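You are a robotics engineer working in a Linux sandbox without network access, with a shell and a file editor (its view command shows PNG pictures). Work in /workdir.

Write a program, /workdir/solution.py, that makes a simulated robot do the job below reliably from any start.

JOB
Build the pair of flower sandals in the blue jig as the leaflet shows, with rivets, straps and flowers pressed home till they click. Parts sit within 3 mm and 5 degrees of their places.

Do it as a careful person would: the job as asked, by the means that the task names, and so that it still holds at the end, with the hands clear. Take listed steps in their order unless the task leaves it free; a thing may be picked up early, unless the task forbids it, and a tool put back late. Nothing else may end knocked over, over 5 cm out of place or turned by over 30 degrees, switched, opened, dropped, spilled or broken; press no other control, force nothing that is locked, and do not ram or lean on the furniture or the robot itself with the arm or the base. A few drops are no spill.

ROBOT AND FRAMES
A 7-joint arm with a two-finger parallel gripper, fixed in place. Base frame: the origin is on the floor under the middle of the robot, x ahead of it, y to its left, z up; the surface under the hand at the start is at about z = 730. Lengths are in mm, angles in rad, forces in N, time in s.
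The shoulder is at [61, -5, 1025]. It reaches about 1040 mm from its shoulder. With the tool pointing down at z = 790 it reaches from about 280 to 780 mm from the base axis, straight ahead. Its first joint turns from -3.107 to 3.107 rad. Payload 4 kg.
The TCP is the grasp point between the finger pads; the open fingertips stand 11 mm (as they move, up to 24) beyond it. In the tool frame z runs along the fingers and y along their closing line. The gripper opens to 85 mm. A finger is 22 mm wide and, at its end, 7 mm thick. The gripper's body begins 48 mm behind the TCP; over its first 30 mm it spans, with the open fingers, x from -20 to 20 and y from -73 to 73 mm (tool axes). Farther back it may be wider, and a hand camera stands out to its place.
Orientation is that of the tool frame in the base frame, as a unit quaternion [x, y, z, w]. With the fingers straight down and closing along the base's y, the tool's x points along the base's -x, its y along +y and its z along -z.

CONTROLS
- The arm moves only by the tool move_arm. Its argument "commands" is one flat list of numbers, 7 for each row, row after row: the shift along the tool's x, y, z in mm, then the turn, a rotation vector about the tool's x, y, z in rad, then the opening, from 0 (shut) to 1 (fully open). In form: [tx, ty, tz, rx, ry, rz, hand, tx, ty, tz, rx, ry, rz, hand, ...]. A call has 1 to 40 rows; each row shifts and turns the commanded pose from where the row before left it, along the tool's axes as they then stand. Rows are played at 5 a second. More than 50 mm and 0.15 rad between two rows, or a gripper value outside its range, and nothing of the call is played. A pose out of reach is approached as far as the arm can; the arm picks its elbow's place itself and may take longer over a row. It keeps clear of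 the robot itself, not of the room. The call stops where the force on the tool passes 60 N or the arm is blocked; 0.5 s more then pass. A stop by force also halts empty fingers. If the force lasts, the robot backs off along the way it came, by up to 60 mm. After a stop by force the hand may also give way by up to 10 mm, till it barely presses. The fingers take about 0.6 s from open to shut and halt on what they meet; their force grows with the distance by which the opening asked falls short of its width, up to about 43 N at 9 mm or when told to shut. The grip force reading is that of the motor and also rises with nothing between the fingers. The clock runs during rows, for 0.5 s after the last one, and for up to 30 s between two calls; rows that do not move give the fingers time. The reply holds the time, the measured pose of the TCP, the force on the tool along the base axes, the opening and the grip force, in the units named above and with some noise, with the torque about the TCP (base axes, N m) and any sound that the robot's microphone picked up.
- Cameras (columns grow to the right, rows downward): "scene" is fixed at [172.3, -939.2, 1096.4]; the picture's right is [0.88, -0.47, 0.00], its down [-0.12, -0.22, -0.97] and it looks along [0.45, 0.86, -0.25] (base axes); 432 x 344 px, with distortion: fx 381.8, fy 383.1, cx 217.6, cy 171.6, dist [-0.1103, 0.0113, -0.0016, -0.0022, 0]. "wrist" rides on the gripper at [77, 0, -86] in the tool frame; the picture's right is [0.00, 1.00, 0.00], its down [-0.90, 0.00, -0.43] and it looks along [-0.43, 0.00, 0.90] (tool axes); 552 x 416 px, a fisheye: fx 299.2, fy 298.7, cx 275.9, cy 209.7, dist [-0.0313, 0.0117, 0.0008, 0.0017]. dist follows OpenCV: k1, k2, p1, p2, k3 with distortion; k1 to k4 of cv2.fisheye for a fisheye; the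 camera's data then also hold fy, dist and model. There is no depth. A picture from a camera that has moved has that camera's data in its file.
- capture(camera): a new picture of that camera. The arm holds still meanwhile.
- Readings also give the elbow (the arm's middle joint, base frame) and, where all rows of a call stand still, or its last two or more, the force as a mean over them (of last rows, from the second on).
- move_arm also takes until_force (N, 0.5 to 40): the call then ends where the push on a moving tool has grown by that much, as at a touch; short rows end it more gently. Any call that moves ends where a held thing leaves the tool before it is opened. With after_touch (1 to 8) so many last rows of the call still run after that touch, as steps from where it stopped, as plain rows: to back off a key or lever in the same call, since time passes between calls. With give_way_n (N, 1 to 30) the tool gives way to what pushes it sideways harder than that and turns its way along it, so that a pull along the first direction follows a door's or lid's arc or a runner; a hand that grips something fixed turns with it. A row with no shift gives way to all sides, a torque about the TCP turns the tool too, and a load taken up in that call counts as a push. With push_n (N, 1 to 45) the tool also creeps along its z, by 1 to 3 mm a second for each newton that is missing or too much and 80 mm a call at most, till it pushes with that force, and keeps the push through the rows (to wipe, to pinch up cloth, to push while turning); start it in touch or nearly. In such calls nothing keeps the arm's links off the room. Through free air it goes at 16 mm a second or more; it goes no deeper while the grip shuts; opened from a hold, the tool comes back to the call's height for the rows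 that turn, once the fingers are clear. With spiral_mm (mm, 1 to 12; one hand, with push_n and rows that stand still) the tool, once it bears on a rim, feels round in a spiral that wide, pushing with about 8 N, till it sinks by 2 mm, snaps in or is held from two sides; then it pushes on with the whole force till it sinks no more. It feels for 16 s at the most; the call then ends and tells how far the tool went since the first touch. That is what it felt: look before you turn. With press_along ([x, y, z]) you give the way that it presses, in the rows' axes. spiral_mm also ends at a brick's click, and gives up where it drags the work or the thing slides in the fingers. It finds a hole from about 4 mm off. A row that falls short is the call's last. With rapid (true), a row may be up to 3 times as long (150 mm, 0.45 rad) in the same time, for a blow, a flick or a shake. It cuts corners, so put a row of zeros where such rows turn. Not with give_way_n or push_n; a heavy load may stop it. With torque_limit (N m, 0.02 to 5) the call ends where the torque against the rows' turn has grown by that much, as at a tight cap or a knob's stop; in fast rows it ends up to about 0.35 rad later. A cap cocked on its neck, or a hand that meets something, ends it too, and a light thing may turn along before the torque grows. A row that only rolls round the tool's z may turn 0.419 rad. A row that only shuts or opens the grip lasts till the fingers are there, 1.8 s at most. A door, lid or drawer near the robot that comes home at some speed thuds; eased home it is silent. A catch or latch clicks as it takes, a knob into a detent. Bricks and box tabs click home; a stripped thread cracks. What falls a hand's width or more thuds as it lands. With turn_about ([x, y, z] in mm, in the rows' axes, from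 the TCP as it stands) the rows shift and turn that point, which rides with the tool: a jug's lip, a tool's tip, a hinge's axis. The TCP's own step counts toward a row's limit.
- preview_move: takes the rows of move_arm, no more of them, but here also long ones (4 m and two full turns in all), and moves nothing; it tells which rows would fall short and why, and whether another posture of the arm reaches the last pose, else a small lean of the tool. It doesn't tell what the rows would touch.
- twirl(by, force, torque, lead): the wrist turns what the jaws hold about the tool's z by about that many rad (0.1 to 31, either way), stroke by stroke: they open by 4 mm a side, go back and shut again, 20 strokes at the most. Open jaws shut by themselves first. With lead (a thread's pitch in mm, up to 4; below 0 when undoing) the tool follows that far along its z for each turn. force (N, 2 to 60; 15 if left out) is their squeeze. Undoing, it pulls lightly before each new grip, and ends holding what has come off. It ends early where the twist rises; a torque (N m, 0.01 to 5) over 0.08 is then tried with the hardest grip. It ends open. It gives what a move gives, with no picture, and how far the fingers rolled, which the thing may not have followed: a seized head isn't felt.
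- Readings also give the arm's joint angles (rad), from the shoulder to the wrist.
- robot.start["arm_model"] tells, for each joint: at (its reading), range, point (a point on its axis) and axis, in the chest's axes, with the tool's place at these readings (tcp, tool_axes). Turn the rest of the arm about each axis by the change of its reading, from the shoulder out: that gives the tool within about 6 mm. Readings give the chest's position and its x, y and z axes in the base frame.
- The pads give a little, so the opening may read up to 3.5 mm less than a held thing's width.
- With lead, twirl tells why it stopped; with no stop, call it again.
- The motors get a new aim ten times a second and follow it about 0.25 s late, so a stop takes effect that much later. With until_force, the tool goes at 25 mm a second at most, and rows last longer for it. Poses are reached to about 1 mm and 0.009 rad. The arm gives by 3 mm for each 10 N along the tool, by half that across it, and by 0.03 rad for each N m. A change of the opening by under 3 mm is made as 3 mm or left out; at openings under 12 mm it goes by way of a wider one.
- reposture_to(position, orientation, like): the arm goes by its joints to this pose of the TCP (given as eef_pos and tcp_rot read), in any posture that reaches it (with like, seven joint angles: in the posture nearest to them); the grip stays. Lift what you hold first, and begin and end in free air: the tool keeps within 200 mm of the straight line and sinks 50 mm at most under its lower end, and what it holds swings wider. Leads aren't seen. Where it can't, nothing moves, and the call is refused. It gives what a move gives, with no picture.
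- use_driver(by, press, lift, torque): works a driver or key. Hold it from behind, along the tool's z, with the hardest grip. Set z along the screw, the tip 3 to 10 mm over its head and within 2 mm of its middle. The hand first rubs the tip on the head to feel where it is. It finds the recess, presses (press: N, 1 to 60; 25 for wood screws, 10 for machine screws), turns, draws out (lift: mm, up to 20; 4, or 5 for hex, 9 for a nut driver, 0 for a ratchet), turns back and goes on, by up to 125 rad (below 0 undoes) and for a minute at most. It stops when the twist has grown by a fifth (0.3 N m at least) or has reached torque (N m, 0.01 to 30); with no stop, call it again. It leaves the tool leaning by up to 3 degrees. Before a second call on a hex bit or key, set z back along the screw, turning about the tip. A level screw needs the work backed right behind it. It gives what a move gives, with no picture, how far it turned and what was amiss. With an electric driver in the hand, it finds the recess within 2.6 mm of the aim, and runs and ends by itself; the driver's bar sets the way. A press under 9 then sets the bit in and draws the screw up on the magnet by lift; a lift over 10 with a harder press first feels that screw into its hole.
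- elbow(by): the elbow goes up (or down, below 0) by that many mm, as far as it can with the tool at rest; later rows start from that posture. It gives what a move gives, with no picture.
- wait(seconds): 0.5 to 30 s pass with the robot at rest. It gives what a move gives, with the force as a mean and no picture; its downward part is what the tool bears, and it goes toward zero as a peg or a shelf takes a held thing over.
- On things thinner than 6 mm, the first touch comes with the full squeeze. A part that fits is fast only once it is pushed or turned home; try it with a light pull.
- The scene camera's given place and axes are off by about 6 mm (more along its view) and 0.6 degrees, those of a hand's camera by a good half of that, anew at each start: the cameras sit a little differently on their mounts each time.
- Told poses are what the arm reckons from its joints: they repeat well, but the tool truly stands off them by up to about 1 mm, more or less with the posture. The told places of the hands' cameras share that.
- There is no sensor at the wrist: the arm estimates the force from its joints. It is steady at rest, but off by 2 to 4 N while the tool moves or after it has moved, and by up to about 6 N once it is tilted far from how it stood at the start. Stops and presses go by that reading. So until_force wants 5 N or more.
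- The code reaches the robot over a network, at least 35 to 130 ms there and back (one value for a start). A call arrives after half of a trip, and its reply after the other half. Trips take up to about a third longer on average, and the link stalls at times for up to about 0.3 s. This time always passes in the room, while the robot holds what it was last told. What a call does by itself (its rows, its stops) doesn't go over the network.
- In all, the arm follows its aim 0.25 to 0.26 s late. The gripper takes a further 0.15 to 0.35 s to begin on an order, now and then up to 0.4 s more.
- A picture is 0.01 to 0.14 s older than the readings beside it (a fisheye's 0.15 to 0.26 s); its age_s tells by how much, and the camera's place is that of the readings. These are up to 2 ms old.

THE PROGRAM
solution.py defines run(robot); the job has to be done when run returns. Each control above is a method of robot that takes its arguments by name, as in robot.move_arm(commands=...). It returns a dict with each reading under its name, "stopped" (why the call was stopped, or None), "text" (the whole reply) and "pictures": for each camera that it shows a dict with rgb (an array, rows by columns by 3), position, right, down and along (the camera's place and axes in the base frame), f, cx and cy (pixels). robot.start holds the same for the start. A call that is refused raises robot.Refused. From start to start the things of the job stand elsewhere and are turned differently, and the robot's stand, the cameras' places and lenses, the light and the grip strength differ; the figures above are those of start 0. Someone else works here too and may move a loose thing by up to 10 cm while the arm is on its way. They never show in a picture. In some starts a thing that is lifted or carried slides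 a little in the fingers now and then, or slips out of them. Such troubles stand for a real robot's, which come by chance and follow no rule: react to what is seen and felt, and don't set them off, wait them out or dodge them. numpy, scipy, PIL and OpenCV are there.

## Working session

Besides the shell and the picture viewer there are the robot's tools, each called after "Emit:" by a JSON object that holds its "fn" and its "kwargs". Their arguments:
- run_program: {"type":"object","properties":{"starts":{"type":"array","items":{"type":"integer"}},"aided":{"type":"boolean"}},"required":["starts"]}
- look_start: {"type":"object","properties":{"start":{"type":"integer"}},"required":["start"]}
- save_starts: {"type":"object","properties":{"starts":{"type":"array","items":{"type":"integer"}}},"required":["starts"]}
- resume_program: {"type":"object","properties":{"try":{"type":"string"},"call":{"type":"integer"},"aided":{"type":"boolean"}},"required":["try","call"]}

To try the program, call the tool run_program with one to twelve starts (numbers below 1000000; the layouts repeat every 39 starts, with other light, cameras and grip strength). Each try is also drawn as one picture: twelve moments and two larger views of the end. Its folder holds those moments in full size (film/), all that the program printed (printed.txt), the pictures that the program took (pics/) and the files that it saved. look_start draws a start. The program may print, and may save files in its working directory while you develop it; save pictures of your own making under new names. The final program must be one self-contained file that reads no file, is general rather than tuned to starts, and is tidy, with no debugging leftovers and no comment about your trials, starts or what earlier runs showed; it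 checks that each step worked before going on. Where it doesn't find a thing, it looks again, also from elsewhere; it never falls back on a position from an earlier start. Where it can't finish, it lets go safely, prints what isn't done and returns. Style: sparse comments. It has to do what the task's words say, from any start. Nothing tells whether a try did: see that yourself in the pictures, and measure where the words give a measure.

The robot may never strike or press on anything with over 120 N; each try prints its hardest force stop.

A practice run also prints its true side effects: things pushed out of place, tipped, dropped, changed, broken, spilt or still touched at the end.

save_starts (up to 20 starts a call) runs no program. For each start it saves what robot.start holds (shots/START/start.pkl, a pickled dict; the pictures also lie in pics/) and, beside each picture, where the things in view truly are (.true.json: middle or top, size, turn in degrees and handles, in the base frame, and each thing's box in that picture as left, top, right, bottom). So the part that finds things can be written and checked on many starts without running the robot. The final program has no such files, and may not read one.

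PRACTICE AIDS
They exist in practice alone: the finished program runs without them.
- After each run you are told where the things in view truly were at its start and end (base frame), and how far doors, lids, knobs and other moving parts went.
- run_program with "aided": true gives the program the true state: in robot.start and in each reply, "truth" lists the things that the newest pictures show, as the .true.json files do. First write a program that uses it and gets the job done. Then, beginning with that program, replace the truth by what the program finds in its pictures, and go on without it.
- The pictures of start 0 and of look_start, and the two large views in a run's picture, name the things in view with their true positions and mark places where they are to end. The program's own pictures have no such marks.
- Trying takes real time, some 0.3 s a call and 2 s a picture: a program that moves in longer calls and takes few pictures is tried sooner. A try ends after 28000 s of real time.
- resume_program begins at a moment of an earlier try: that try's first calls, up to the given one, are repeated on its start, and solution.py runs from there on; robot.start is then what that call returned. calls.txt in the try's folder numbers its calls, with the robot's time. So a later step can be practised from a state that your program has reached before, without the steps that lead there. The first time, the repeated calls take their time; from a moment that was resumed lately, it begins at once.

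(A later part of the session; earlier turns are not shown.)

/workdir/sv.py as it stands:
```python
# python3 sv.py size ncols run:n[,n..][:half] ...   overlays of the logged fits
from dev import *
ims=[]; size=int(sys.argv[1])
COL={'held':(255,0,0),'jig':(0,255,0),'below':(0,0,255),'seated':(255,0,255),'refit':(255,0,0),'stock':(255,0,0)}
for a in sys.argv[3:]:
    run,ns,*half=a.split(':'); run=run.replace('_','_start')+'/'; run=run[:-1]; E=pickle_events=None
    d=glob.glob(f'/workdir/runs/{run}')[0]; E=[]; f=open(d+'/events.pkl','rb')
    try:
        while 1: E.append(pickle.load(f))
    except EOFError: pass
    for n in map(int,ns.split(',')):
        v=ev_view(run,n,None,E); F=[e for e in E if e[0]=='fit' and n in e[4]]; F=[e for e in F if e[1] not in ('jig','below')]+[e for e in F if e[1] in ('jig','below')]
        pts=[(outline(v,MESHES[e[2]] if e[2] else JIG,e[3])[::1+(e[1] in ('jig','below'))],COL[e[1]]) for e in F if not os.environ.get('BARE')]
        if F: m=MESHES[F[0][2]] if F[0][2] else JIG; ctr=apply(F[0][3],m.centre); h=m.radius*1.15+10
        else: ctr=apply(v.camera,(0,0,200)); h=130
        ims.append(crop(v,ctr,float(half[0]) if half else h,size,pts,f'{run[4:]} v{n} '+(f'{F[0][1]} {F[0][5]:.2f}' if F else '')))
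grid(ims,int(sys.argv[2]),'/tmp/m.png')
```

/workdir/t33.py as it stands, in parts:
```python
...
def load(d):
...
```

Emit:
{"fn": "run_program", "kwargs": {"starts": [129,130,131,132,133,134,135,136,137,138,139,140]}}

```text
start 129: the program ran to its end; ended at 1039 s after 811 calls; force stops 0; side effects: none; picture: runs/045_start129/film.png
truly, at the start (base frame, mm): left outsole middle [635.0, 375.0, 755.0], turned -90.0 degrees; left midsole middle [635.0, 475.0, 743.0], turned -90.0 degrees; left footbed middle [647.0, 635.0, 743.0], turned -1.0 degrees; heel cushion middle [420.0, 260.0, 749.0], turned -90.0 degrees; right outsole middle [635.0, 35.0, 755.0], turned -90.0 degrees; right midsole middle [635.0, -65.0, 743.0], turned -90.0 degrees; right footbed middle [635.0, -165.0, 743.0], turned -90.0 degrees; heel cushion middle [420.0, 150.0, 749.0], turned -90.0 degrees; sole rivet middle [465.0, 48.0, 743.0], turned -35.0 degrees; sole rivet middle [495.0, 241.0, 743.0], turned 96.0 degrees; toe strap middle [441.0, 365.0, 748.0], turned 96.0 degrees; flower button middle [436.0, 452.0, 745.0], turned 140.0 degrees; instep strap middle [375.0, 214.0, 747.0], turned -111.0 degrees; heel strap middle [454.0, 631.0, 747.0], turned -179.0 degrees; sole rivet middle [483.0, 122.0, 743.0], turned 69.0 degrees; sole rivet middle [449.0, 93.0, 743.0], turned -19.0 degrees
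truly, at the end (base frame, mm): left outsole middle [620.0, 251.0, 769.0], turned -90.0 degrees; left midsole middle [620.0, 251.0, 765.0], turned -90.0 degrees; left footbed middle [621.0, 252.0, 773.0], turned -90.0 degrees; heel cushion middle [580.0, 252.0, 779.0], turned -91.0 degrees; right outsole middle [620.0, 159.0, 769.0], turned -90.0 degrees; right midsole middle [621.0, 159.0, 765.0], turned -90.0 degrees; right footbed middle [620.0, 159.0, 773.0], turned -90.0 degrees; heel cushion middle [580.0, 159.0, 779.0], turned -93.0 degrees; sole rivet middle [580.0, 252.0, 785.0], turned 63.0 degrees; toe strap middle [647.0, 161.0, 788.0], turned -90.0 degrees; flower button middle [648.0, 250.0, 809.0], turned -30.0 degrees; instep strap middle [614.0, 254.0, 792.0], turned -90.0 degrees; heel strap middle [573.0, 252.0, 789.0], turned -89.0 degrees; sole rivet middle [580.0, 159.0, 785.0], turned 40.0 degrees; toe strap middle [648.0, 250.0, 788.0], turned -90.0 degrees; flower button middle [647.0, 161.0, 809.0], turned -29.0 degrees
fitted 20 t 1039 wall 1968 ['part is not where it was']

start 130: the program ran to its end; ended at 948 s after 737 calls; force stops 0; side effects: none; picture: runs/045_start130/film.png
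truly, at the start (base frame, mm): left outsole middle [685.0, 225.0, 755.0], turned -90.0 degrees; left midsole middle [685.0, 325.0, 743.0], turned -90.0 degrees; left footbed middle [702.0, 484.0, 743.0], turned -99.0 degrees; heel cushion middle [470.0, 110.0, 749.0], turned -90.0 degrees; right outsole middle [685.0, -115.0, 755.0], turned -90.0 degrees; right midsole middle [685.0, -215.0, 743.0], turned -90.0 degrees; right footbed middle [744.0, -377.0, 743.0], turned -144.0 degrees; heel cushion middle [470.0, 0.0, 749.0], turned -90.0 degrees; sole rivet middle [590.0, 235.0, 743.0], turned -124.0 degrees; sole rivet middle [490.0, 63.0, 743.0], turned 65.0 degrees; toe strap middle [523.0, 206.0, 748.0], turned 83.0 degrees; flower button middle [516.0, 288.0, 745.0], turned 1.0 degrees; instep strap middle [584.0, 292.0, 747.0], turned 43.0 degrees; heel strap middle [523.0, 488.0, 747.0], turned 106.0 degrees; sole rivet middle [517.0, 28.0, 743.0], turned -173.0 degrees; sole rivet middle [525.0, 61.0, 743.0], turned 87.0 degrees
truly, at the end (base frame, mm): left outsole middle [671.0, 101.0, 769.0], turned -90.0 degrees; left midsole middle [671.0, 101.0, 765.0], turned -90.0 degrees; left footbed middle [672.0, 101.0, 773.0], turned -90.0 degrees; heel cushion middle [631.0, 101.0, 779.0], turned -30.0 degrees; right outsole middle [672.0, 8.0, 769.0], turned -89.0 degrees; right midsole middle [672.0, 7.0, 765.0], turned -89.0 degrees; right footbed middle [672.0, 7.0, 773.0], turned -90.0 degrees; heel cushion middle [632.0, 7.0, 779.0], turned 0.0 degrees; toe strap middle [700.0, 100.0, 788.0], turned -90.0 degrees; flower button middle [700.0, 100.0, 809.0], turned 30.0 degrees; instep strap middle [666.0, 103.0, 792.0], turned -90.0 degrees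; heel strap middle [625.0, 101.0, 789.0], turned -90.0 degrees; sole rivet middle [631.0, 7.0, 785.0], turned 125.0 degrees; sole rivet middle [631.0, 101.0, 785.0], turned 52.0 degrees; toe strap middle [700.0, 9.0, 788.0], turned -90.0 degrees; flower button middle [700.0, 9.0, 809.0], turned -150.0 degrees
fitted 20 t 948 wall 1769 ['part left fingers']

start 131: the program ran to its end; ended at 615 s after 410 calls; force stops 0; side effects: none; picture: runs/045_start131/film.png
truly, at the start (base frame, mm): left outsole middle [685.0, 175.0, 755.0], turned -90.0 degrees; left midsole middle [567.0, 241.0, 743.0], turned -3.0 degrees; left footbed middle [623.0, 473.0, 739.0], turned -101.0 degrees; heel cushion middle [470.0, 60.0, 749.0], turned -90.0 degrees; right outsole middle [685.0, -165.0, 755.0], turned -90.0 degrees; right midsole middle [685.0, -265.0, 743.0], turned -90.0 degrees; right footbed middle [675.0, -449.0, 741.0], turned 105.0 degrees; heel cushion middle [470.0, -50.0, 749.0], turned -90.0 degrees; sole rivet middle [551.0, -107.0, 743.0], turned 14.0 degrees; toe strap middle [504.0, 102.0, 748.0], turned -173.0 degrees; flower button middle [493.0, 261.0, 745.0], turned 81.0 degrees; instep strap middle [423.0, 237.0, 747.0], turned -80.0 degrees; heel strap middle [663.0, 379.0, 747.0], turned 161.0 degrees; sole rivet middle [592.0, -144.0, 743.0], turned -102.0 degrees; sole rivet middle [504.0, -10.0, 743.0], turned 51.0 degrees; toe strap middle [534.0, -162.0, 748.0], turned 82.0 degrees
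truly, at the end (base frame, mm): left outsole middle [661.0, 50.0, 769.0], turned -88.0 degrees; left midsole middle [662.0, 50.0, 765.0], turned -88.0 degrees; left footbed middle [666.0, 49.0, 787.0], turned -87.0 degrees; heel cushion middle [461.0, 54.0, 749.0], turned -89.0 degrees; right outsole middle [664.0, -44.0, 769.0], turned -89.0 degrees; right midsole middle [664.0, -44.0, 765.0], turned -89.0 degrees; right footbed middle [674.0, -451.0, 741.0], turned 105.0 degrees; heel cushion middle [463.0, -56.0, 749.0], turned -89.0 degrees; sole rivet middle [774.0, 27.0, 743.0], turned -20.0 degrees; toe strap middle [494.0, 96.0, 748.0], turned -172.0 degrees; flower button middle [480.0, 255.0, 745.0], turned 82.0 degrees; instep strap middle [411.0, 230.0, 747.0], turned -79.0 degrees; heel strap middle [648.0, 376.0, 747.0], turned 162.0 degrees; sole rivet middle [587.0, -148.0, 743.0], turned -101.0 degrees; sole rivet middle [496.0, -15.0, 743.0], turned 52.0 degrees; toe strap middle [528.0, -167.0, 748.0], turned 83.0 degrees
Stopped: dev limit. Not done: left footbed, right footbed, left cushion, right cushion, left rivet, right rivet, left rivet, right rivet, left heel strap, right heel strap, left instep strap, right instep strap, left toe strap, right toe strap, left flower, right flower.
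fitted 4 t 614 wall 1002 ['fingers met something', 'fingers met something', 'fingers met something', 'fingers met something', 'fingers met something', 'part left fingers', 'fingers met something', 'part did not go home']

start 132: the program ran to its end; ended at 971 s after 700 calls; force stops 0; side effects: none; picture: runs/045_start132/film.png
truly, at the start (base frame, mm): left outsole middle [585.0, 225.0, 755.0], turned -90.0 degrees; left midsole middle [585.0, 325.0, 743.0], turned -90.0 degrees; left footbed middle [630.0, 442.0, 743.0], turned -135.0 degrees; heel cushion middle [370.0, 110.0, 749.0], turned -90.0 degrees; right outsole middle [585.0, -115.0, 755.0], turned -90.0 degrees; right midsole middle [585.0, -215.0, 743.0], turned -90.0 degrees; right footbed middle [465.0, -406.0, 741.0], turned -161.0 degrees; heel cushion middle [370.0, 0.0, 749.0], turned -90.0 degrees; sole rivet middle [411.0, 177.0, 743.0], turned -115.0 degrees; sole rivet middle [411.0, -67.0, 743.0], turned -92.0 degrees; toe strap middle [474.0, 246.0, 748.0], turned -29.0 degrees; flower button middle [325.0, 60.0, 745.0], turned -67.0 degrees; instep strap middle [435.0, 331.0, 747.0], turned 148.0 degrees; heel strap middle [539.0, 487.0, 746.0], turned 58.0 degrees; sole rivet middle [463.0, 200.0, 743.0], turned 93.0 degrees; sole rivet middle [398.0, 63.0, 743.0], turned -165.0 degrees
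truly, at the end (base frame, mm): left outsole middle [571.0, 101.0, 769.0], turned -90.0 degrees; left midsole middle [572.0, 101.0, 765.0], turned -89.0 degrees; left footbed middle [572.0, 101.0, 773.0], turned -89.0 degrees; heel cushion middle [531.0, 101.0, 779.0], turned 152.0 degrees; right outsole middle [572.0, 8.0, 769.0], turned -89.0 degrees; right midsole middle [572.0, 7.0, 765.0], turned -89.0 degrees; right footbed middle [572.0, 7.0, 773.0], turned -89.0 degrees; heel cushion middle [532.0, 7.0, 779.0], turned 151.0 degrees; sole rivet middle [531.0, 7.0, 785.0], turned -120.0 degrees; toe strap middle [600.0, 100.0, 788.0], turned -89.0 degrees; flower button middle [600.0, 100.0, 809.0], turned -89.0 degrees; instep strap middle [566.0, 103.0, 792.0], turned -89.0 degrees; heel strap middle [525.0, 6.0, 789.0], turned -90.0 degrees; sole rivet middle [531.0, 101.0, 785.0], turned 65.0 degrees; toe strap middle [600.0, 9.0, 788.0], turned -89.0 degrees; flower button middle [600.0, 9.0, 809.0], turned -149.0 degrees
fitted 20 t 970 wall 1785 []

start 133: the program ran to its end; ended at 1042 s after 779 calls; force stops 0; side effects: none; picture: runs/045_start133/film.png
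truly, at the start (base frame, mm): left outsole middle [685.0, 175.0, 755.0], turned -90.0 degrees; left midsole middle [685.0, 275.0, 743.0], turned -90.0 degrees; left footbed middle [657.0, 399.0, 743.0], turned -167.0 degrees; heel cushion middle [470.0, 60.0, 749.0], turned -90.0 degrees; right outsole middle [685.0, -165.0, 755.0], turned -90.0 degrees; right midsole middle [685.0, -265.0, 743.0], turned -90.0 degrees; right footbed middle [629.0, -395.0, 743.0], turned 156.0 degrees; heel cushion middle [470.0, -50.0, 749.0], turned -90.0 degrees; sole rivet middle [590.0, -153.0, 743.0], turned 57.0 degrees; sole rivet middle [511.0, 184.0, 743.0], turned -119.0 degrees; toe strap middle [553.0, 187.0, 748.0], turned -53.0 degrees; flower button middle [419.0, -10.0, 745.0], turned -143.0 degrees; instep strap middle [413.0, 279.0, 746.0], turned -66.0 degrees; heel strap middle [550.0, 393.0, 747.0], turned 29.0 degrees; sole rivet middle [520.0, -51.0, 743.0], turned 138.0 degrees; sole rivet middle [532.0, 15.0, 743.0], turned -23.0 degrees
truly, at the end (base frame, mm): left outsole middle [672.0, 52.0, 769.0], turned -91.0 degrees; left midsole middle [672.0, 52.0, 765.0], turned -91.0 degrees; left footbed middle [672.0, 53.0, 773.0], turned -91.0 degrees; heel cushion middle [632.0, 53.0, 779.0], turned -122.0 degrees; right outsole middle [671.0, -41.0, 769.0], turned -90.0 degrees; right midsole middle [672.0, -41.0, 765.0], turned -90.0 degrees; right footbed middle [672.0, -41.0, 773.0], turned -90.0 degrees; heel cushion middle [631.0, -41.0, 779.0], turned -148.0 degrees; toe strap middle [700.0, 51.0, 788.0], turned -91.0 degrees; flower button middle [700.0, 51.0, 809.0], turned 149.0 degrees; instep strap middle [665.0, -43.0, 792.0], turned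 -90.0 degrees; heel strap middle [624.0, -41.0, 789.0], turned -90.0 degrees; sole rivet middle [631.0, -41.0, 785.0], turned 105.0 degrees; sole rivet middle [631.0, 53.0, 785.0], turned -80.0 degrees; toe strap middle [699.0, -39.0, 788.0], turned -90.0 degrees; flower button middle [699.0, -39.0, 809.0], turned -30.0 degrees
fitted 20 t 1042 wall 1921 ['part is not where it was']

start 134: the program ran to its end; ended at 888 s after 679 calls; force stops 0; side effects: none; picture: runs/045_start134/film.png
truly, at the start (base frame, mm): left outsole middle [685.0, 325.0, 755.0], turned -90.0 degrees; left midsole middle [719.0, 418.0, 743.0], turned 96.0 degrees; left footbed middle [698.0, 542.0, 743.0], turned -6.0 degrees; heel cushion middle [470.0, 210.0, 749.0], turned -90.0 degrees; right outsole middle [661.0, -40.0, 755.0], turned -179.0 degrees; right midsole middle [483.0, -121.0, 743.0], turned -80.0 degrees; right footbed middle [718.0, -263.0, 743.0], turned 35.0 degrees; heel cushion middle [470.0, 100.0, 749.0], turned -90.0 degrees; sole rivet middle [565.0, 275.0, 743.0], turned -73.0 degrees; sole rivet middle [512.0, 270.0, 743.0], turned 59.0 degrees; toe strap middle [518.0, 358.0, 748.0], turned 93.0 degrees; flower button middle [444.0, 294.0, 745.0], turned -146.0 degrees; instep strap middle [459.0, 407.0, 747.0], turned -144.0 degrees; heel strap middle [500.0, 503.0, 747.0], turned -6.0 degrees; sole rivet middle [481.0, 149.0, 743.0], turned 70.0 degrees; sole rivet middle [751.0, -16.0, 743.0], turned -5.0 degrees
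truly, at the end (base frame, mm): left outsole middle [671.0, 201.0, 769.0], turned -90.0 degrees; left midsole middle [672.0, 201.0, 765.0], turned -90.0 degrees; left footbed middle [672.0, 201.0, 773.0], turned -90.0 degrees; heel cushion middle [632.0, 201.0, 779.0], turned -148.0 degrees; right outsole middle [672.0, 107.0, 769.0], turned -89.0 degrees; right midsole middle [672.0, 107.0, 765.0], turned -89.0 degrees; right footbed middle [672.0, 107.0, 773.0], turned -89.0 degrees; heel cushion middle [631.0, 107.0, 779.0], turned -112.0 degrees; sole rivet middle [631.0, 201.0, 785.0], turned -70.0 degrees; toe strap middle [700.0, 200.0, 788.0], turned -90.0 degrees; flower button middle [700.0, 200.0, 809.0], turned -150.0 degrees; instep strap middle [666.0, 105.0, 792.0], turned 90.0 degrees; heel strap middle [625.0, 201.0, 789.0], turned -90.0 degrees; sole rivet middle [631.0, 107.0, 785.0], turned 70.0 degrees; toe strap middle [700.0, 109.0, 788.0], turned -89.0 degrees; flower button middle [700.0, 109.0, 809.0], turned 31.0 degrees
fitted 20 t 888 wall 1848 []

start 135: the program ran to its end; ended at 1037 s after 796 calls; force stops 0; side effects: none; picture: runs/045_start135/film.png
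truly, at the start (base frame, mm): left outsole middle [735.0, 225.0, 755.0], turned -90.0 degrees; left midsole middle [735.0, 325.0, 743.0], turned -90.0 degrees; left footbed middle [716.0, 442.0, 743.0], turned -33.0 degrees; heel cushion middle [520.0, 110.0, 749.0], turned -90.0 degrees; right outsole middle [735.0, -115.0, 755.0], turned -90.0 degrees; right midsole middle [735.0, -215.0, 743.0], turned -90.0 degrees; right footbed middle [570.0, -393.0, 742.0], turned 89.0 degrees; heel cushion middle [520.0, 0.0, 749.0], turned -90.0 degrees; sole rivet middle [557.0, 49.0, 743.0], turned -142.0 degrees; sole rivet middle [643.0, 253.0, 743.0], turned -153.0 degrees; toe strap middle [542.0, 179.0, 748.0], turned 5.0 degrees; flower button middle [537.0, 311.0, 745.0], turned -115.0 degrees; instep strap middle [605.0, 325.0, 762.0], turned -90.0 degrees; heel strap middle [538.0, 358.0, 747.0], turned -9.0 degrees; sole rivet middle [832.0, -97.0, 743.0], turned -16.0 degrees; sole rivet middle [599.0, 207.0, 743.0], turned 34.0 degrees
truly, at the end (base frame, mm): left outsole middle [722.0, 102.0, 769.0], turned -90.0 degrees; left midsole middle [721.0, 102.0, 765.0], turned -91.0 degrees; left footbed middle [722.0, 101.0, 773.0], turned -90.0 degrees; heel cushion middle [681.0, 102.0, 779.0], turned -153.0 degrees; right outsole middle [722.0, 7.0, 769.0], turned -89.0 degrees; right midsole middle [722.0, 8.0, 765.0], turned -89.0 degrees; right footbed middle [722.0, 7.0, 773.0], turned -89.0 degrees; heel cushion middle [682.0, 7.0, 779.0], turned 180.0 degrees; sole rivet middle [681.0, 7.0, 785.0], turned -169.0 degrees; toe strap middle [750.0, 100.0, 788.0], turned -90.0 degrees; flower button middle [750.0, 100.0, 809.0], turned -150.0 degrees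; instep strap middle [716.0, 103.0, 792.0], turned -91.0 degrees; heel strap middle [675.0, 102.0, 789.0], turned -91.0 degrees; sole rivet middle [681.0, 102.0, 785.0], turned 4.0 degrees; toe strap middle [750.0, 9.0, 788.0], turned -89.0 degrees; flower button middle [750.0, 9.0, 809.0], turned -29.0 degrees
fitted 20 t 1037 wall 1923 []

start 136: the program ran to its end; ended at 922 s after 695 calls; force stops 0; side effects: none; picture: runs/045_start136/film.png
truly, at the start (base frame, mm): left outsole middle [685.0, 275.0, 755.0], turned -90.0 degrees; left midsole middle [654.0, 375.0, 743.0], turned -90.0 degrees; left footbed middle [492.0, 520.0, 743.0], turned 159.0 degrees; heel cushion middle [470.0, 160.0, 749.0], turned -90.0 degrees; right outsole middle [685.0, -65.0, 755.0], turned -90.0 degrees; right midsole middle [723.0, -162.0, 743.0], turned -91.0 degrees; right footbed middle [700.0, -312.0, 743.0], turned -2.0 degrees; heel cushion middle [470.0, 50.0, 749.0], turned -90.0 degrees; sole rivet middle [528.0, 190.0, 743.0], turned -164.0 degrees; sole rivet middle [520.0, 27.0, 743.0], turned -164.0 degrees; toe strap middle [497.0, 302.0, 748.0], turned -121.0 degrees; flower button middle [487.0, 367.0, 745.0], turned 101.0 degrees; instep strap middle [549.0, 329.0, 747.0], turned -92.0 degrees; heel strap middle [658.0, 565.0, 743.0], turned 5.0 degrees; sole rivet middle [517.0, 104.0, 743.0], turned 108.0 degrees; sole rivet middle [536.0, -8.0, 743.0], turned -153.0 degrees
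truly, at the end (base frame, mm): left outsole middle [671.0, 152.0, 769.0], turned -90.0 degrees; left midsole middle [671.0, 152.0, 765.0], turned -89.0 degrees; left footbed middle [671.0, 153.0, 773.0], turned -89.0 degrees; heel cushion middle [631.0, 152.0, 779.0], turned -85.0 degrees; right outsole middle [671.0, 58.0, 769.0], turned -90.0 degrees; right midsole middle [671.0, 58.0, 765.0], turned -90.0 degrees; right footbed middle [671.0, 59.0, 773.0], turned -90.0 degrees; heel cushion middle [631.0, 59.0, 779.0], turned 1.0 degrees; sole rivet middle [630.0, 152.0, 785.0], turned -104.0 degrees; sole rivet middle [630.0, 59.0, 785.0], turned -163.0 degrees; toe strap middle [698.0, 152.0, 788.0], turned -89.0 degrees; flower button middle [698.0, 152.0, 809.0], turned -28.0 degrees; instep strap middle [664.0, 155.0, 792.0], turned -89.0 degrees; heel strap middle [624.0, 59.0, 789.0], turned -91.0 degrees; toe strap middle [698.0, 60.0, 788.0], turned -91.0 degrees; flower button middle [698.0, 60.0, 809.0], turned -150.0 degrees
fitted 20 t 922 wall 1710 []

start 137: the program ran to its end; ended at 1025 s after 806 calls; force stops 0; side effects: none; picture: runs/045_start137/film.png
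truly, at the start (base frame, mm): left outsole middle [735.0, 275.0, 755.0], turned -90.0 degrees; left midsole middle [735.0, 375.0, 743.0], turned -90.0 degrees; left footbed middle [721.0, 511.0, 743.0], turned 33.0 degrees; heel cushion middle [520.0, 160.0, 749.0], turned -90.0 degrees; right outsole middle [735.0, -65.0, 755.0], turned -90.0 degrees; right midsole middle [735.0, -165.0, 743.0], turned -90.0 degrees; right footbed middle [616.0, -330.0, 743.0], turned 75.0 degrees; heel cushion middle [520.0, 50.0, 749.0], turned -90.0 degrees; sole rivet middle [613.0, 235.0, 743.0], turned -52.0 degrees; sole rivet middle [547.0, 3.0, 743.0], turned 66.0 degrees; toe strap middle [536.0, 276.0, 748.0], turned -139.0 degrees; flower button middle [471.0, 324.0, 745.0], turned 145.0 degrees; instep strap middle [595.0, 352.0, 747.0], turned -30.0 degrees; heel strap middle [528.0, 393.0, 747.0], turned -43.0 degrees; sole rivet middle [574.0, 188.0, 743.0], turned -125.0 degrees; toe strap middle [639.0, -77.0, 748.0], turned 110.0 degrees
truly, at the end (base frame, mm): left outsole middle [722.0, 152.0, 769.0], turned -91.0 degrees; left midsole middle [722.0, 152.0, 765.0], turned -91.0 degrees; left footbed middle [722.0, 152.0, 773.0], turned -91.0 degrees; heel cushion middle [682.0, 153.0, 779.0], turned -90.0 degrees; right outsole middle [722.0, 58.0, 769.0], turned -89.0 degrees; right midsole middle [722.0, 58.0, 765.0], turned -89.0 degrees; right footbed middle [722.0, 58.0, 773.0], turned -89.0 degrees; heel cushion middle [682.0, 57.0, 779.0], turned -61.0 degrees; sole rivet middle [681.0, 153.0, 785.0], turned -52.0 degrees; toe strap middle [750.0, 150.0, 788.0], turned -91.0 degrees; flower button middle [750.0, 150.0, 809.0], turned 150.0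 degrees; instep strap middle [716.0, 155.0, 792.0], turned 89.0 degrees; heel strap middle [675.0, 153.0, 789.0], turned -91.0 degrees; sole rivet middle [681.0, 57.0, 785.0], turned 97.0 degrees; toe strap middle [750.0, 60.0, 788.0], turned 91.0 degrees; flower button middle [750.0, 60.0, 809.0], turned 91.0 degrees
fitted 20 t 1025 wall 1965 ['part is not where it was']

start 138: the program ran to its end; ended at 950 s after 742 calls; force stops 0; side effects: none; picture: runs/045_start138/film.png
truly, at the start (base frame, mm): left outsole middle [635.0, 175.0, 755.0], turned -90.0 degrees; left midsole middle [635.0, 275.0, 743.0], turned -90.0 degrees; left footbed middle [621.0, 445.0, 743.0], turned -24.0 degrees; heel cushion middle [420.0, 60.0, 749.0], turned -90.0 degrees; right outsole middle [635.0, -165.0, 755.0], turned -90.0 degrees; right midsole middle [669.0, -258.0, 743.0], turned 94.0 degrees; right footbed middle [564.0, -412.0, 743.0], turned -78.0 degrees; heel cushion middle [420.0, -50.0, 749.0], turned -90.0 degrees; sole rivet middle [438.0, -169.0, 743.0], turned -113.0 degrees; sole rivet middle [447.0, 214.0, 743.0], turned -27.0 degrees; toe strap middle [499.0, 138.0, 748.0], turned -17.0 degrees; flower button middle [453.0, 268.0, 745.0], turned -29.0 degrees; instep strap middle [407.0, 252.0, 747.0], turned 104.0 degrees; heel strap middle [534.0, 416.0, 747.0], turned 92.0 degrees; sole rivet middle [427.0, -6.0, 743.0], turned 153.0 degrees; sole rivet middle [497.0, -45.0, 743.0], turned -119.0 degrees
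truly, at the end (base frame, mm): left outsole middle [622.0, 52.0, 769.0], turned -91.0 degrees; left midsole middle [621.0, 52.0, 765.0], turned -90.0 degrees; left footbed middle [622.0, 53.0, 773.0], turned -91.0 degrees; heel cushion middle [581.0, 53.0, 779.0], turned -66.0 degrees; right outsole middle [621.0, -41.0, 769.0], turned -90.0 degrees; right midsole middle [622.0, -41.0, 765.0], turned -90.0 degrees; right footbed middle [622.0, -41.0, 773.0], turned -90.0 degrees; heel cushion middle [581.0, -41.0, 779.0], turned -60.0 degrees; toe strap middle [650.0, 51.0, 788.0], turned -91.0 degrees; flower button middle [649.0, -40.0, 809.0], turned -30.0 degrees; instep strap middle [616.0, 55.0, 792.0], turned 89.0 degrees; heel strap middle [575.0, -41.0, 789.0], turned -90.0 degrees; sole rivet middle [581.0, -41.0, 785.0], turned 153.0 degrees; sole rivet middle [581.0, 53.0, 785.0], turned -155.0 degrees; toe strap middle [649.0, -40.0, 788.0], turned -91.0 degrees; flower button middle [650.0, 51.0, 809.0], turned 29.0 degrees
fitted 20 t 950 wall 1783 ['part left fingers', 'part did not go home']

start 139: the program ran to its end; ended at 1043 s after 771 calls; force stops 0; side effects: none; picture: runs/045_start139/film.png
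truly, at the start (base frame, mm): left outsole middle [607.0, 185.0, 755.0], turned -105.0 degrees; left midsole middle [585.0, 275.0, 743.0], turned -90.0 degrees; left footbed middle [462.0, 431.0, 743.0], turned -58.0 degrees; heel cushion middle [370.0, 60.0, 749.0], turned -90.0 degrees; right outsole middle [585.0, -165.0, 755.0], turned -90.0 degrees; right midsole middle [608.0, -265.0, 743.0], turned 114.0 degrees; right footbed middle [610.0, -445.0, 742.0], turned -34.0 degrees; heel cushion middle [370.0, -50.0, 749.0], turned -90.0 degrees; sole rivet middle [430.0, 35.0, 743.0], turned -90.0 degrees; sole rivet middle [433.0, -41.0, 743.0], turned -141.0 degrees; toe strap middle [427.0, 168.0, 748.0], turned -89.0 degrees; flower button middle [307.0, 122.0, 738.0], turned -162.0 degrees; instep strap middle [419.0, 232.0, 747.0], turned 175.0 degrees; heel strap middle [587.0, 427.0, 747.0], turned -7.0 degrees; sole rivet middle [476.0, -187.0, 743.0], turned -136.0 degrees; sole rivet middle [493.0, -129.0, 743.0], turned -167.0 degrees
truly, at the end (base frame, mm): left outsole middle [571.0, 52.0, 769.0], turned -91.0 degrees; left midsole middle [572.0, 52.0, 765.0], turned -90.0 degrees; left footbed middle [571.0, 52.0, 773.0], turned -90.0 degrees; heel cushion middle [531.0, 53.0, 779.0], turned -156.0 degrees; right outsole middle [571.0, -41.0, 769.0], turned -90.0 degrees; right midsole middle [572.0, -41.0, 765.0], turned -90.0 degrees; right footbed middle [572.0, -41.0, 773.0], turned -91.0 degrees; heel cushion middle [531.0, -41.0, 779.0], turned -120.0 degrees; sole rivet middle [531.0, 53.0, 785.0], turned -150.0 degrees; toe strap middle [598.0, 50.0, 788.0], turned -90.0 degrees; flower button middle [598.0, 50.0, 809.0], turned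 30.0 degrees; instep strap middle [565.0, 54.0, 792.0], turned -90.0 degrees; heel strap middle [524.0, 53.0, 789.0], turned -90.0 degrees; sole rivet middle [531.0, -41.0, 785.0], turned -167.0 degrees; toe strap middle [599.0, -40.0, 788.0], turned -91.0 degrees; flower button middle [599.0, -40.0, 809.0], turned 90.0 degrees
fitted 20 t 1043 wall 1964 ['part is not where it was']

start 140: the program ran to its end; ended at 937 s after 731 calls; force stops 0; side effects: none; picture: runs/045_start140/film.png
truly, at the start (base frame, mm): left outsole middle [635.0, 225.0, 755.0], turned -90.0 degrees; left midsole middle [635.0, 325.0, 743.0], turned -90.0 degrees; left footbed middle [639.0, 473.0, 743.0], turned -54.0 degrees; heel cushion middle [420.0, 110.0, 749.0], turned -90.0 degrees; right outsole middle [635.0, -115.0, 755.0], turned -90.0 degrees; right midsole middle [635.0, -215.0, 743.0], turned -90.0 degrees; right footbed middle [647.0, -396.0, 742.0], turned -44.0 degrees; heel cushion middle [420.0, 0.0, 749.0], turned -90.0 degrees; sole rivet middle [443.0, 216.0, 743.0], turned -88.0 degrees; toe strap middle [478.0, -12.0, 748.0], turned -57.0 degrees; flower button middle [537.0, 317.0, 745.0], turned 44.0 degrees; instep strap middle [454.0, 319.0, 747.0], turned 146.0 degrees; heel strap middle [511.0, 398.0, 747.0], turned -60.0 degrees; sole rivet middle [445.0, 44.0, 743.0], turned 168.0 degrees; sole rivet middle [427.0, 171.0, 743.0], turned -139.0 degrees; toe strap middle [472.0, -82.0, 748.0], turned 64.0 degrees
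truly, at the end (base frame, mm): left outsole middle [621.0, 101.0, 769.0], turned -90.0 degrees; left midsole middle [621.0, 101.0, 765.0], turned -91.0 degrees; left footbed middle [622.0, 101.0, 773.0], turned -90.0 degrees; heel cushion middle [581.0, 102.0, 779.0], turned -29.0 degrees; right outsole middle [622.0, 8.0, 769.0], turned -89.0 degrees; right midsole middle [622.0, 7.0, 765.0], turned -90.0 degrees; right footbed middle [622.0, 7.0, 773.0], turned -90.0 degrees; heel cushion middle [581.0, 7.0, 779.0], turned -150.0 degrees; sole rivet middle [581.0, 7.0, 785.0], turned 80.0 degrees; toe strap middle [649.0, 99.0, 788.0], turned -90.0 degrees; flower button middle [649.0, 99.0, 809.0], turned -89.0 degrees; instep strap middle [615.0, 103.0, 792.0], turned -90.0 degrees; heel strap middle [574.0, 101.0, 789.0], turned -91.0 degrees; sole rivet middle [581.0, 102.0, 785.0], turned 78.0 degrees; toe strap middle [650.0, 9.0, 788.0], turned -90.0 degrees; flower button middle [650.0, 9.0, 809.0], turned 150.0 degrees
fitted 20 t 937 wall 1718 ['part left fingers', 'part left fingers']
```

```bash
cd /workdir && sed -n '/STEP left footbed/,$p' runs/045_start131/log.txt | sed 's/  */ /g' | cut -c1-190 | head -110; head -3 runs/045_start131/log.txt
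```

```text
 216 c151 == STEP left footbed q [-0.1 0.9 -0.1 1.2 0.1 1. 0. ] wall 556
 228 c160 refit v35 ('footbed', 1) 0.91 [619.9 472.9 735.7] y-11.2 t9.5 moved [-0.4 -0.3 2.1] [-0.7 -0.4 -0.2] 
 228 c160 stock v33 ('footbed', 1) gone [] new [] missing []
 228 c160 refit v35 ('footbed', 1) 0.91 [619.9 472.9 735.7] y-11.2 t9.5 moved [-0. -0. 0.] [ 0. -0. -0.] 
 228 c160 DRAG ('footbed', 1) [617.4 473.8 767.5] yaw 10 pitch 6 [-125.6 -33.6 0. ] open 0
 239 c164 settle [ 0.4 0.5 -0.1] [ 0.2 -0.1 0.1]
 241 c165 lower f7 left 9.2 STOP F[0.4 0.6 0.2] xy[0.7 0.7] w0.0
 257 c176 stock v36 ('footbed', 1) gone [(('heel strap', 0), array([663., 378., 748.]))] new ["('heel strap', 0) [648. 376. 748.] t50 0.75", "('footbed', 1) [556. 477. 735.] t0 0.89"] missin
 257 c176 refit v38 ('footbed', 1) 0.89 [553. 477.1 730.7] y7.8 t0.0 moved [ 0. -0. -0.1] [-0.1 0.1 0. ] 
 257 c176 DRAG ('footbed', 1) [567.5 477.4 764.8] yaw 0 pitch 0 [-110. 0. 0.] open 30
 265 c178 settle [-0.6 -0.1 -0.2] [-0.2 0.1 -0.3]
 267 c179 lower f7 left 0.2 F[0.8 0.3 0.9] xy[0.1 0.5] w29.7
 284 c190 stock v39 ('footbed', 1) gone [] new ["('footbed', 1) [557. 477. 735.] t0 0.89"] missing []
 284 c190 refit v41 ('footbed', 1) 0.89 [553.1 477.2 730.6] y7.9 t0.1 moved [-0. 0. -0.] [ 0.1 0.2 -0. ] 
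 284 c190 DRAG ('footbed', 1) [553.1 477.2 762.6] yaw 0 pitch 0 [-110. 0. 0.] open 0
 292 c192 settle [0.5 0.1 0.3] [-0.1 -0. -0.1]
 295 c193 lower f7 left 7.2 STOP F[0.4 0.9 0.4] xy[0.3 0.7] w0.0
 311 c204 stock v42 ('footbed', 1) gone [] new ["('footbed', 1) [450. 481. 734.] t0 0.89"] missing []
 311 c204 refit v44 ('footbed', 1) 0.89 [446.6 480.8 730.4] y8.5 t0.0 moved [ 0. -0. 0.1] [-0.1 -0. -0. ] 
 311 c204 pick ('footbed', 1) rough [407.7 478.9 754.5] yaw -10 pitch 45 w51 g4 -> [582.5 222.5 763.7] yaw -10 pitch 45
 322 c210 refit v46 ('footbed', 1) 0.88 [446.2 481.4 730.7] y8.4 t0.2 moved [-0.5 0.6 0.4] [ 0. -0.2 -0.1] 
 326 c212 lower f8 left 5.4 STOP F[-1.3 -1. -0.2] xy[0.5 0.6] w65.5
 326 c212 TROUBLE the fingers met something [450. 482. 735.]
 339 c223 refit v49 ('footbed', 1) 0.87 [446.5 480.6 730.6] y8.4 t0.0 moved [ 0.4 -0.8 -0.1] [-0. 0.2 0. ] 
 339 c223 stock v47 ('footbed', 1) gone [] new [] missing []
 339 c223 refit v49 ('footbed', 1) 0.87 [446.5 480.6 730.6] y8.4 t0.0 moved [-0. -0. -0.] [ 0. -0. -0.] 
 339 c223 pick ('footbed', 1) rough [407. 478.1 755.6] yaw 170 pitch -30 w50 g4 -> [648.8 188.8 764.6] yaw -70 pitch -30
 353 c229 refit v51 ('footbed', 1) 0.78 [446.9 481.3 730.7] y8.4 t0.0 moved [0.4 0.7 0.1] [ 0. -0. -0.] 
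 356 c231 lower f8 left 5.5 STOP F[-0.5 -1. 0.5] xy[ 0.3 -0. ] w63.2
 356 c231 TROUBLE the fingers met something [450. 482. 735.]
 370 c242 refit v54 ('footbed', 1) 0.86 [446.5 480.5 730.6] y8.4 t0.0 moved [-0.4 -0.8 -0. ] [-0. 0. 0.] 
 370 c242 stock v52 ('footbed', 1) gone [] new [] missing []
 370 c242 refit v54 ('footbed', 1) 0.86 [446.5 480.5 730.6] y8.4 t0.0 moved [ 0. -0. 0.] [0. 0. 0.] 
 370 c242 pick ('footbed', 1) rough [414.7 478.8 752.6] yaw 160 pitch 15 w56 g4 -> [627. 189.3 761.5] yaw -110 pitch 15
 382 c248 refit v56 ('footbed', 1) 0.88 [446.4 480.8 730.3] y8.5 t0.0 moved [-0.1 0.3 -0.4] [-0. -0. 0.] 
 385 c250 lower f6 left 5.4 STOP F[-0.1 0.8 2.2] xy[ 0.1 -0.1] w70.4
 385 c250 TROUBLE the fingers met something [450. 481. 734.]
 399 c261 refit v59 ('footbed', 1) 0.86 [446.4 480.6 730.5] y8.4 t0.0 moved [-0. -0.1 0.2] [ 0. 0. -0.] 
 399 c261 stock v57 ('footbed', 1) gone [] new [] missing []
 399 c261 refit v59 ('footbed', 1) 0.86 [446.4 480.6 730.5] y8.4 t0.0 moved [-0. -0. 0.] [ 0. -0. -0.] 
 399 c261 pick ('footbed', 1) rough [407.4 478.8 754.6] yaw -10 pitch 45 w51 g4 -> [582.5 222.5 763.7] yaw -10 pitch 45
 410 c267 refit v61 ('footbed', 1) 0.91 [446.2 481.4 731. ] y8.5 t0.1 moved [-0.2 0.8 0.6] [ 0. -0.1 0. ] 
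 413 c269 lower f8 left 5.1 STOP F[ 0.3 -0.5 -1.4] xy[-0.4 0.7] w65.5
 413 c269 TROUBLE the fingers met something [450. 482. 735.]
 427 c280 refit v64 ('footbed', 1) 0.87 [446.6 480.6 730.4] y8.4 t0.0 moved [ 0.4 -0.8 -0.7] [-0. 0.1 -0. ] 
 427 c280 stock v62 ('footbed', 1) gone [] new [] missing []
 427 c280 refit v64 ('footbed', 1) 0.87 [446.6 480.6 730.4] y8.4 t0.0 moved [-0. 0. -0.] [-0. 0. 0.] 
 427 c280 pick ('footbed', 1) rough [412. 479. 753.3] yaw -20 pitch -15 w55 g4 -> [586.9 222.7 762.6] yaw -20 pitch -15
 438 c286 refit v66 ('footbed', 1) 0.86 [445.9 480.7 730.6] y8.4 t0.2 moved [-0.6 0.1 0.2] [-0.1 -0.1 -0. ] 
 441 c288 lower f6 left 5.4 STOP F[-0.9 1.3 0.8] xy[ 0.1 -0.8] w68.3
 441 c288 TROUBLE the fingers met something [449. 481. 735.]
 454 c299 refit v69 ('footbed', 1) 0.86 [446.5 480.7 730.5] y8.4 t0.0 moved [ 0.6 -0.1 -0. ] [ 0.1 0.1 -0. ] 
 454 c299 stock v67 ('footbed', 1) gone [] new [] missing []
 454 c299 refit v69 ('footbed', 1) 0.86 [446.5 480.7 730.5] y8.4 t0.0 moved [-0. -0. -0.] [-0. -0. 0.] 
 454 c299 pick ('footbed', 1) rough [483.8 489. 752.2] yaw 40 pitch 15 w69 g4 -> [658.7 232.6 761.2] yaw 40 pitch 15
 463 c305 refit v71 ('footbed', 1) 0.90 [446.5 481. 730.5] y8.4 t0.1 moved [-0. 0.3 -0. ] [-0. -0. -0.] 
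 466 c307 lower f6 left -0.4 F[1.5 2.6 0.4] xy[-0.2 0.1] w85.1
 467 c308 grip 65.5 of 68.9 f16 off [-0.4 0.5 0.1] [-0.1 -0.1 -0.5]
 467 c309 ! move_arm ['stopped in row 2: the held thing left the tool; the commanded pose is now the measured one']
 470 c310 TROUBLE the part left the fingers [449. 480. 750.]
 482 c321 stock v72 ('footbed', 1) gone [] new ["('footbed', 1) [448. 475. 735.] t0 0.86"] missing []
 482 c321 refit v74 ('footbed', 1) 0.86 [444.2 474.7 730.7] y14.5 t0.1 moved [-0. -0. -0.] [-0. -0. -0.] 
 482 c321 pick ('footbed', 1) rough [387. 458. 753.5] yaw 20 pitch 58 w42 g4 -> [581.1 179.3 762.4] yaw 50 pitch 58
 494 c327 refit v76 ('footbed', 1) 0.88 [443.5 475.9 730.8] y14.6 t0.5 moved [-0.7 1.1 0.1] [ 0.6 -0.1 0.1] 
 498 c329 lower f8 left 6.6 STOP F[ 1. -0.4 0.4] xy[-0.2 0.3] w55.9
 498 c329 TROUBLE the fingers met something [447. 476. 735.]
 512 c340 refit v79 ('footbed', 1) 0.89 [444.4 474.8 730.6] y14.5 t0.3 moved [ 0.9 -1.1 -0.2] [-0.6 -0.1 -0.2] 
 512 c340 stock v77 ('footbed', 1) gone [] new [] missing []
 512 c340 refit v79 ('footbed', 1) 0.89 [444.4 474.8 730.6] y14.5 t0.3 moved [ 0. -0. -0.] [-0. -0. -0.] 
 512 c340 DRAG ('footbed', 1) [453.3 465.9 764.8] yaw -60 pitch 0 [-5. 8.7 0. ] open 30
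 524 c342 settle [ 0.1 0.2 -0. ] [0.2 0.1 0.3]
 526 c343 lower f7 left -0.3 F[0.2 1. 1.3] xy[0.2 0.1] w30.4
 540 c354 stock v80 ('footbed', 1) gone [] new ["('footbed', 1) [448. 476. 735.] t0 0.89"] missing []
 540 c354 refit v82 ('footbed', 1) 0.89 [444.4 474.9 730.6] y14.5 t0.4 moved [ 0. 0. -0.] [ 0. -0. 0.] 
 540 c354 DRAG ('footbed', 1) [444.3 474.9 762.6] yaw 0 pitch 0 [-5. 8.7 0. ] open 0
 550 c356 settle [-0.4 0.4 -0.3] [0. 0.1 0.3]
 553 c357 lower f7 left 7.0 STOP F[-0.2 0.4 -0.1] xy[-0.8 0.4] w0.0
 566 c368 stock v83 ('footbed', 1) gone [] new ["('footbed', 1) [446. 485. 735.] t0 0.91"] missing []
 566 c368 refit v85 ('footbed', 1) 0.91 [442.5 484.2 730.5] y14.5 t0.1 moved [-0. -0. 0.] [-0.2 0.3 -0. ] 
 566 c368 pick ('footbed', 1) final [472.6 491.7 751.1] yaw 14 pitch 0 w61 g4 -> [698.2 52.2 790.1] yaw 1 pitch 0
 573 c374 refit v87 ('footbed', 1) 0.86 [442.3 484.5 730.7] y14.5 t0.1 moved [-0.3 0.3 0.1] [-0. -0.1 -0. ] 
 576 c376 lower f6 left 0.2 F[ 1.5 0.9 -0.6] xy[-0.3 0.7] w69.2
 577 c377 grip 61.2 of 61.1 f23 off [-0.1 1. 0.6] [-0.1 -0.1 0. ]
 583 c381 held v88 True 0.53 0.62 0.53 0.63 0.63 0.54 0.54 0.63 0.54 0.63 0.32 0.36 [ 0. -0.6 0.3] [-0.5 0.2 -0.6] 
 583 c381 work v88 0.56/0.41 [-5.6 -1.8 1.2] [ 0.1 -0. 0.9] 0.86/0.04 [-1.1 0. 0.1] [-0. -0.1 -0.1]
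 589 c388 settle [ 0.5 -0.2 0.4] [-0.1 0.1 0. ]
 591 c389 lower f6 left 9.7 STOP F[0.3 1. 1.2] xy[ 0.6 -0.1] w61.2
 593 c390 lower f11 left 7.1 F[-0.5 0.9 10.3] xy[0.8 0.2] w60.7
 597 c394 work v89 0.65/0.52 [-2.3 -0.1 -0.1] [ 0. -0.3 0. ] 0.00/0.00 [0. 0. 0.] [0. 0. 0.]
 597 c394 seated True 0.68/1.00 [ 3.6 13.6 3.1 0.7] 
 597 c394 TROUBLE the part did not go home [666. 49. 787.]
 608 c405 refit v92 ('footbed', 1) 0.83 [662. 49. 783.2] y2.7 t2.9 moved [ 0.1 -0.3 -0.3] [-0.4 -0.2 -0.1] 
 608 c405 stock v90 ('footbed', 1) gone [] new [] missing []
 608 c405 refit v92 ('footbed', 1) 0.83 [662. 49. 783.2] y2.7 t2.9 moved [ 0. -0. -0.] [-0. -0. 0.] 
  35 c20   lower f6 left 12.6 STOP F[ 0.7  0.8 -1.4] xy[-0.4  0.7] w0.0
  36 c21 felt 753.6004801080244
  36 c21 jig [669.9   4.6 753.6] y-0.1 t0.0 lens [-1.5  0.7  7.1]
```

```bash
cd /workdir; python3 -c "
import json,glob
n=set()
for f in glob.glob('shots/*/pics/*.true.json'):
    d=json.load(open(f)); d=d if isinstance(d,list) else d.get('things',d)
    n|={t['name'] for t in d}
print(n)"; awk '$1>=163 && $1<=168' runs/045_start131/moves.txt | cut -c1-250; grep -h -A3 "push_n" runs/04[045]*/moves.txt | grep push_n | sed "s/{.*}//" | cut -c1-110; python3 sv.py 450 3 045_131:34,37,48:110
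```

```text
{'left footbed', 'heel cushion', 'right outsole', 'toe strap', 'heel strap', 'left outsole', 'sole rivet', 'left midsole', 'right midsole', 'instep strap', 'flower button', 'right footbed'}
163 237.9 move_arm 1  [617.8 474.3 779.5] yaw 10 pitch 6 F [-0.4  0.2 -0.3] w 0.0 30.3 q [ 0.73  1.24  0.01  0.56  0.04  1.24 -0.56] 
164 238.7 move_arm 1  [617.8 474.3 779.4] yaw 10 pitch 6 F [-0.4  0.3 -0.4] w 0.0 30.6 q [ 0.73  1.24  0.01  0.56  0.04  1.24 -0.56] 
165 240.9 move_arm 8 {'until_force': 7} [618.1 474.5 769.7] yaw 10 pitch 6 F [0.4 0.6 0.2] w 0.0 30.5 q [ 0.73  1.25  0.01  0.57  0.04  1.23 -0.56] stopped in row 8: the force on the tool changed by as much as was asked; the commanded pose now lies o
166 246.5 move_arm 25 {'push_n': 10, 'press_along': [-0.10448281824551302, 0.0027865816299503573, 0.9945227879009583]} [499.5 447.6 765. ] yaw 10 pitch 8 F [ 9.6  7.4 13.5] w 0.0 31.1 q [ 0.84  0.96  0.03  1.28  0.06  0.78 -0.69] 
167 247.7 move_arm 2  [491.8 441.4 786.1] yaw 10 pitch 6 F [ 0.3  0.  -1.3] w 0.0 30.9 q [ 0.84  0.92  0.03  1.27  0.06  0.86 -0.69] 
168 249.9 move_arm 7  [474.5 454.9 893.6] yaw 47 pitch 5 F [-0.6  0.8 -1.4] w 85.1 0.1 q [ 0.74  0.8  -0.18  1.18  0.15  1.09 -0.1 ] 
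372 462.9 move_arm 5  [764.4 172.  770.5] yaw 0 pitch 46 F [ 0.7 -0.1  8.3] w 0.0 29.8 q [ 0.52  1.    0.3   1
389 495.2 move_arm 5  [772.5 171.8 770. ] yaw 170 pitch -7 F [-0.1  5.2  8.5] w 0.0 30.1 q [ 0.19  1.25 -0.24 
404 524.3 move_arm 5  [771.5 169.2 769.7] yaw 180 pitch -7 F [0.7 3.9 8.2] w 0.0 29.5 q [ 0.16  1.24 -0.31  0.
201 298.0 move_arm 22  [ 696.5 -367.5  774.2] yaw -50 pitch 26 F [ 0.  -4.7  9. ] w 0.0 35.6 q [-0.43  1.02  0
217 327.2 move_arm 27  [ 723.  -267.5  774. ] yaw -60 pitch 16 F [ 0.5 -6.3  8.9] w 0.0 35.8 q [-0.25  1.09  0
237 346.0 move_arm 27  [536.1 652.2 763.9] yaw 40 pitch 36 F [3.7 2.6 8.4] w 0.0 32.1 q [ 1.14  1.14  0.3   1.
153 220.0 move_arm 27  [618.4 526.4 773.3] yaw 60 pitch 36 F [0.8 3.9 8.3] w 0.0 31.0 q [ 0.57  1.06 -0.19  1.
169 246.6 move_arm 27  [589.7 445.3 773.6] yaw 10 pitch 26 F [-0.4  1.   7.4] w 0.0 30.9 q [ 0.99  0.98  0.33 
151 207.2 move_arm 13  [395.2 588.8 772. ] yaw 10 pitch 7 F [ 4.8  5.2 10.8] w 0.0 38.2 q [ 1.27  1.11  0.47  
166 246.5 move_arm 25  [499.5 447.6 765. ] yaw 10 pitch 8 F [ 9.6  7.4 13.5] w 0.0 31.1 q [ 0.84  0.96  0.03  
194 299.5 move_arm 22  [446.5 480.5 762.6] yaw -0 pitch 0 F [ 3.7 -0.5 10.3] w 0.0 31.9 q [ 0.94  1.    0.11  
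358 554.3 move_arm 5  [441.3 484.6 762.6] yaw 0 pitch 0 F [ 0.4 -3.2  9.9] w 0.0 29.8 q [ 0.91  1.01  0.01  1.
376 481.8 move_arm 10  [784.2 -96.  761.7] yaw -0 pitch 56 F [ 7.2 -1.2  6.5] w 0.0 33.0 q [-0.06  1.07  0.22 
```

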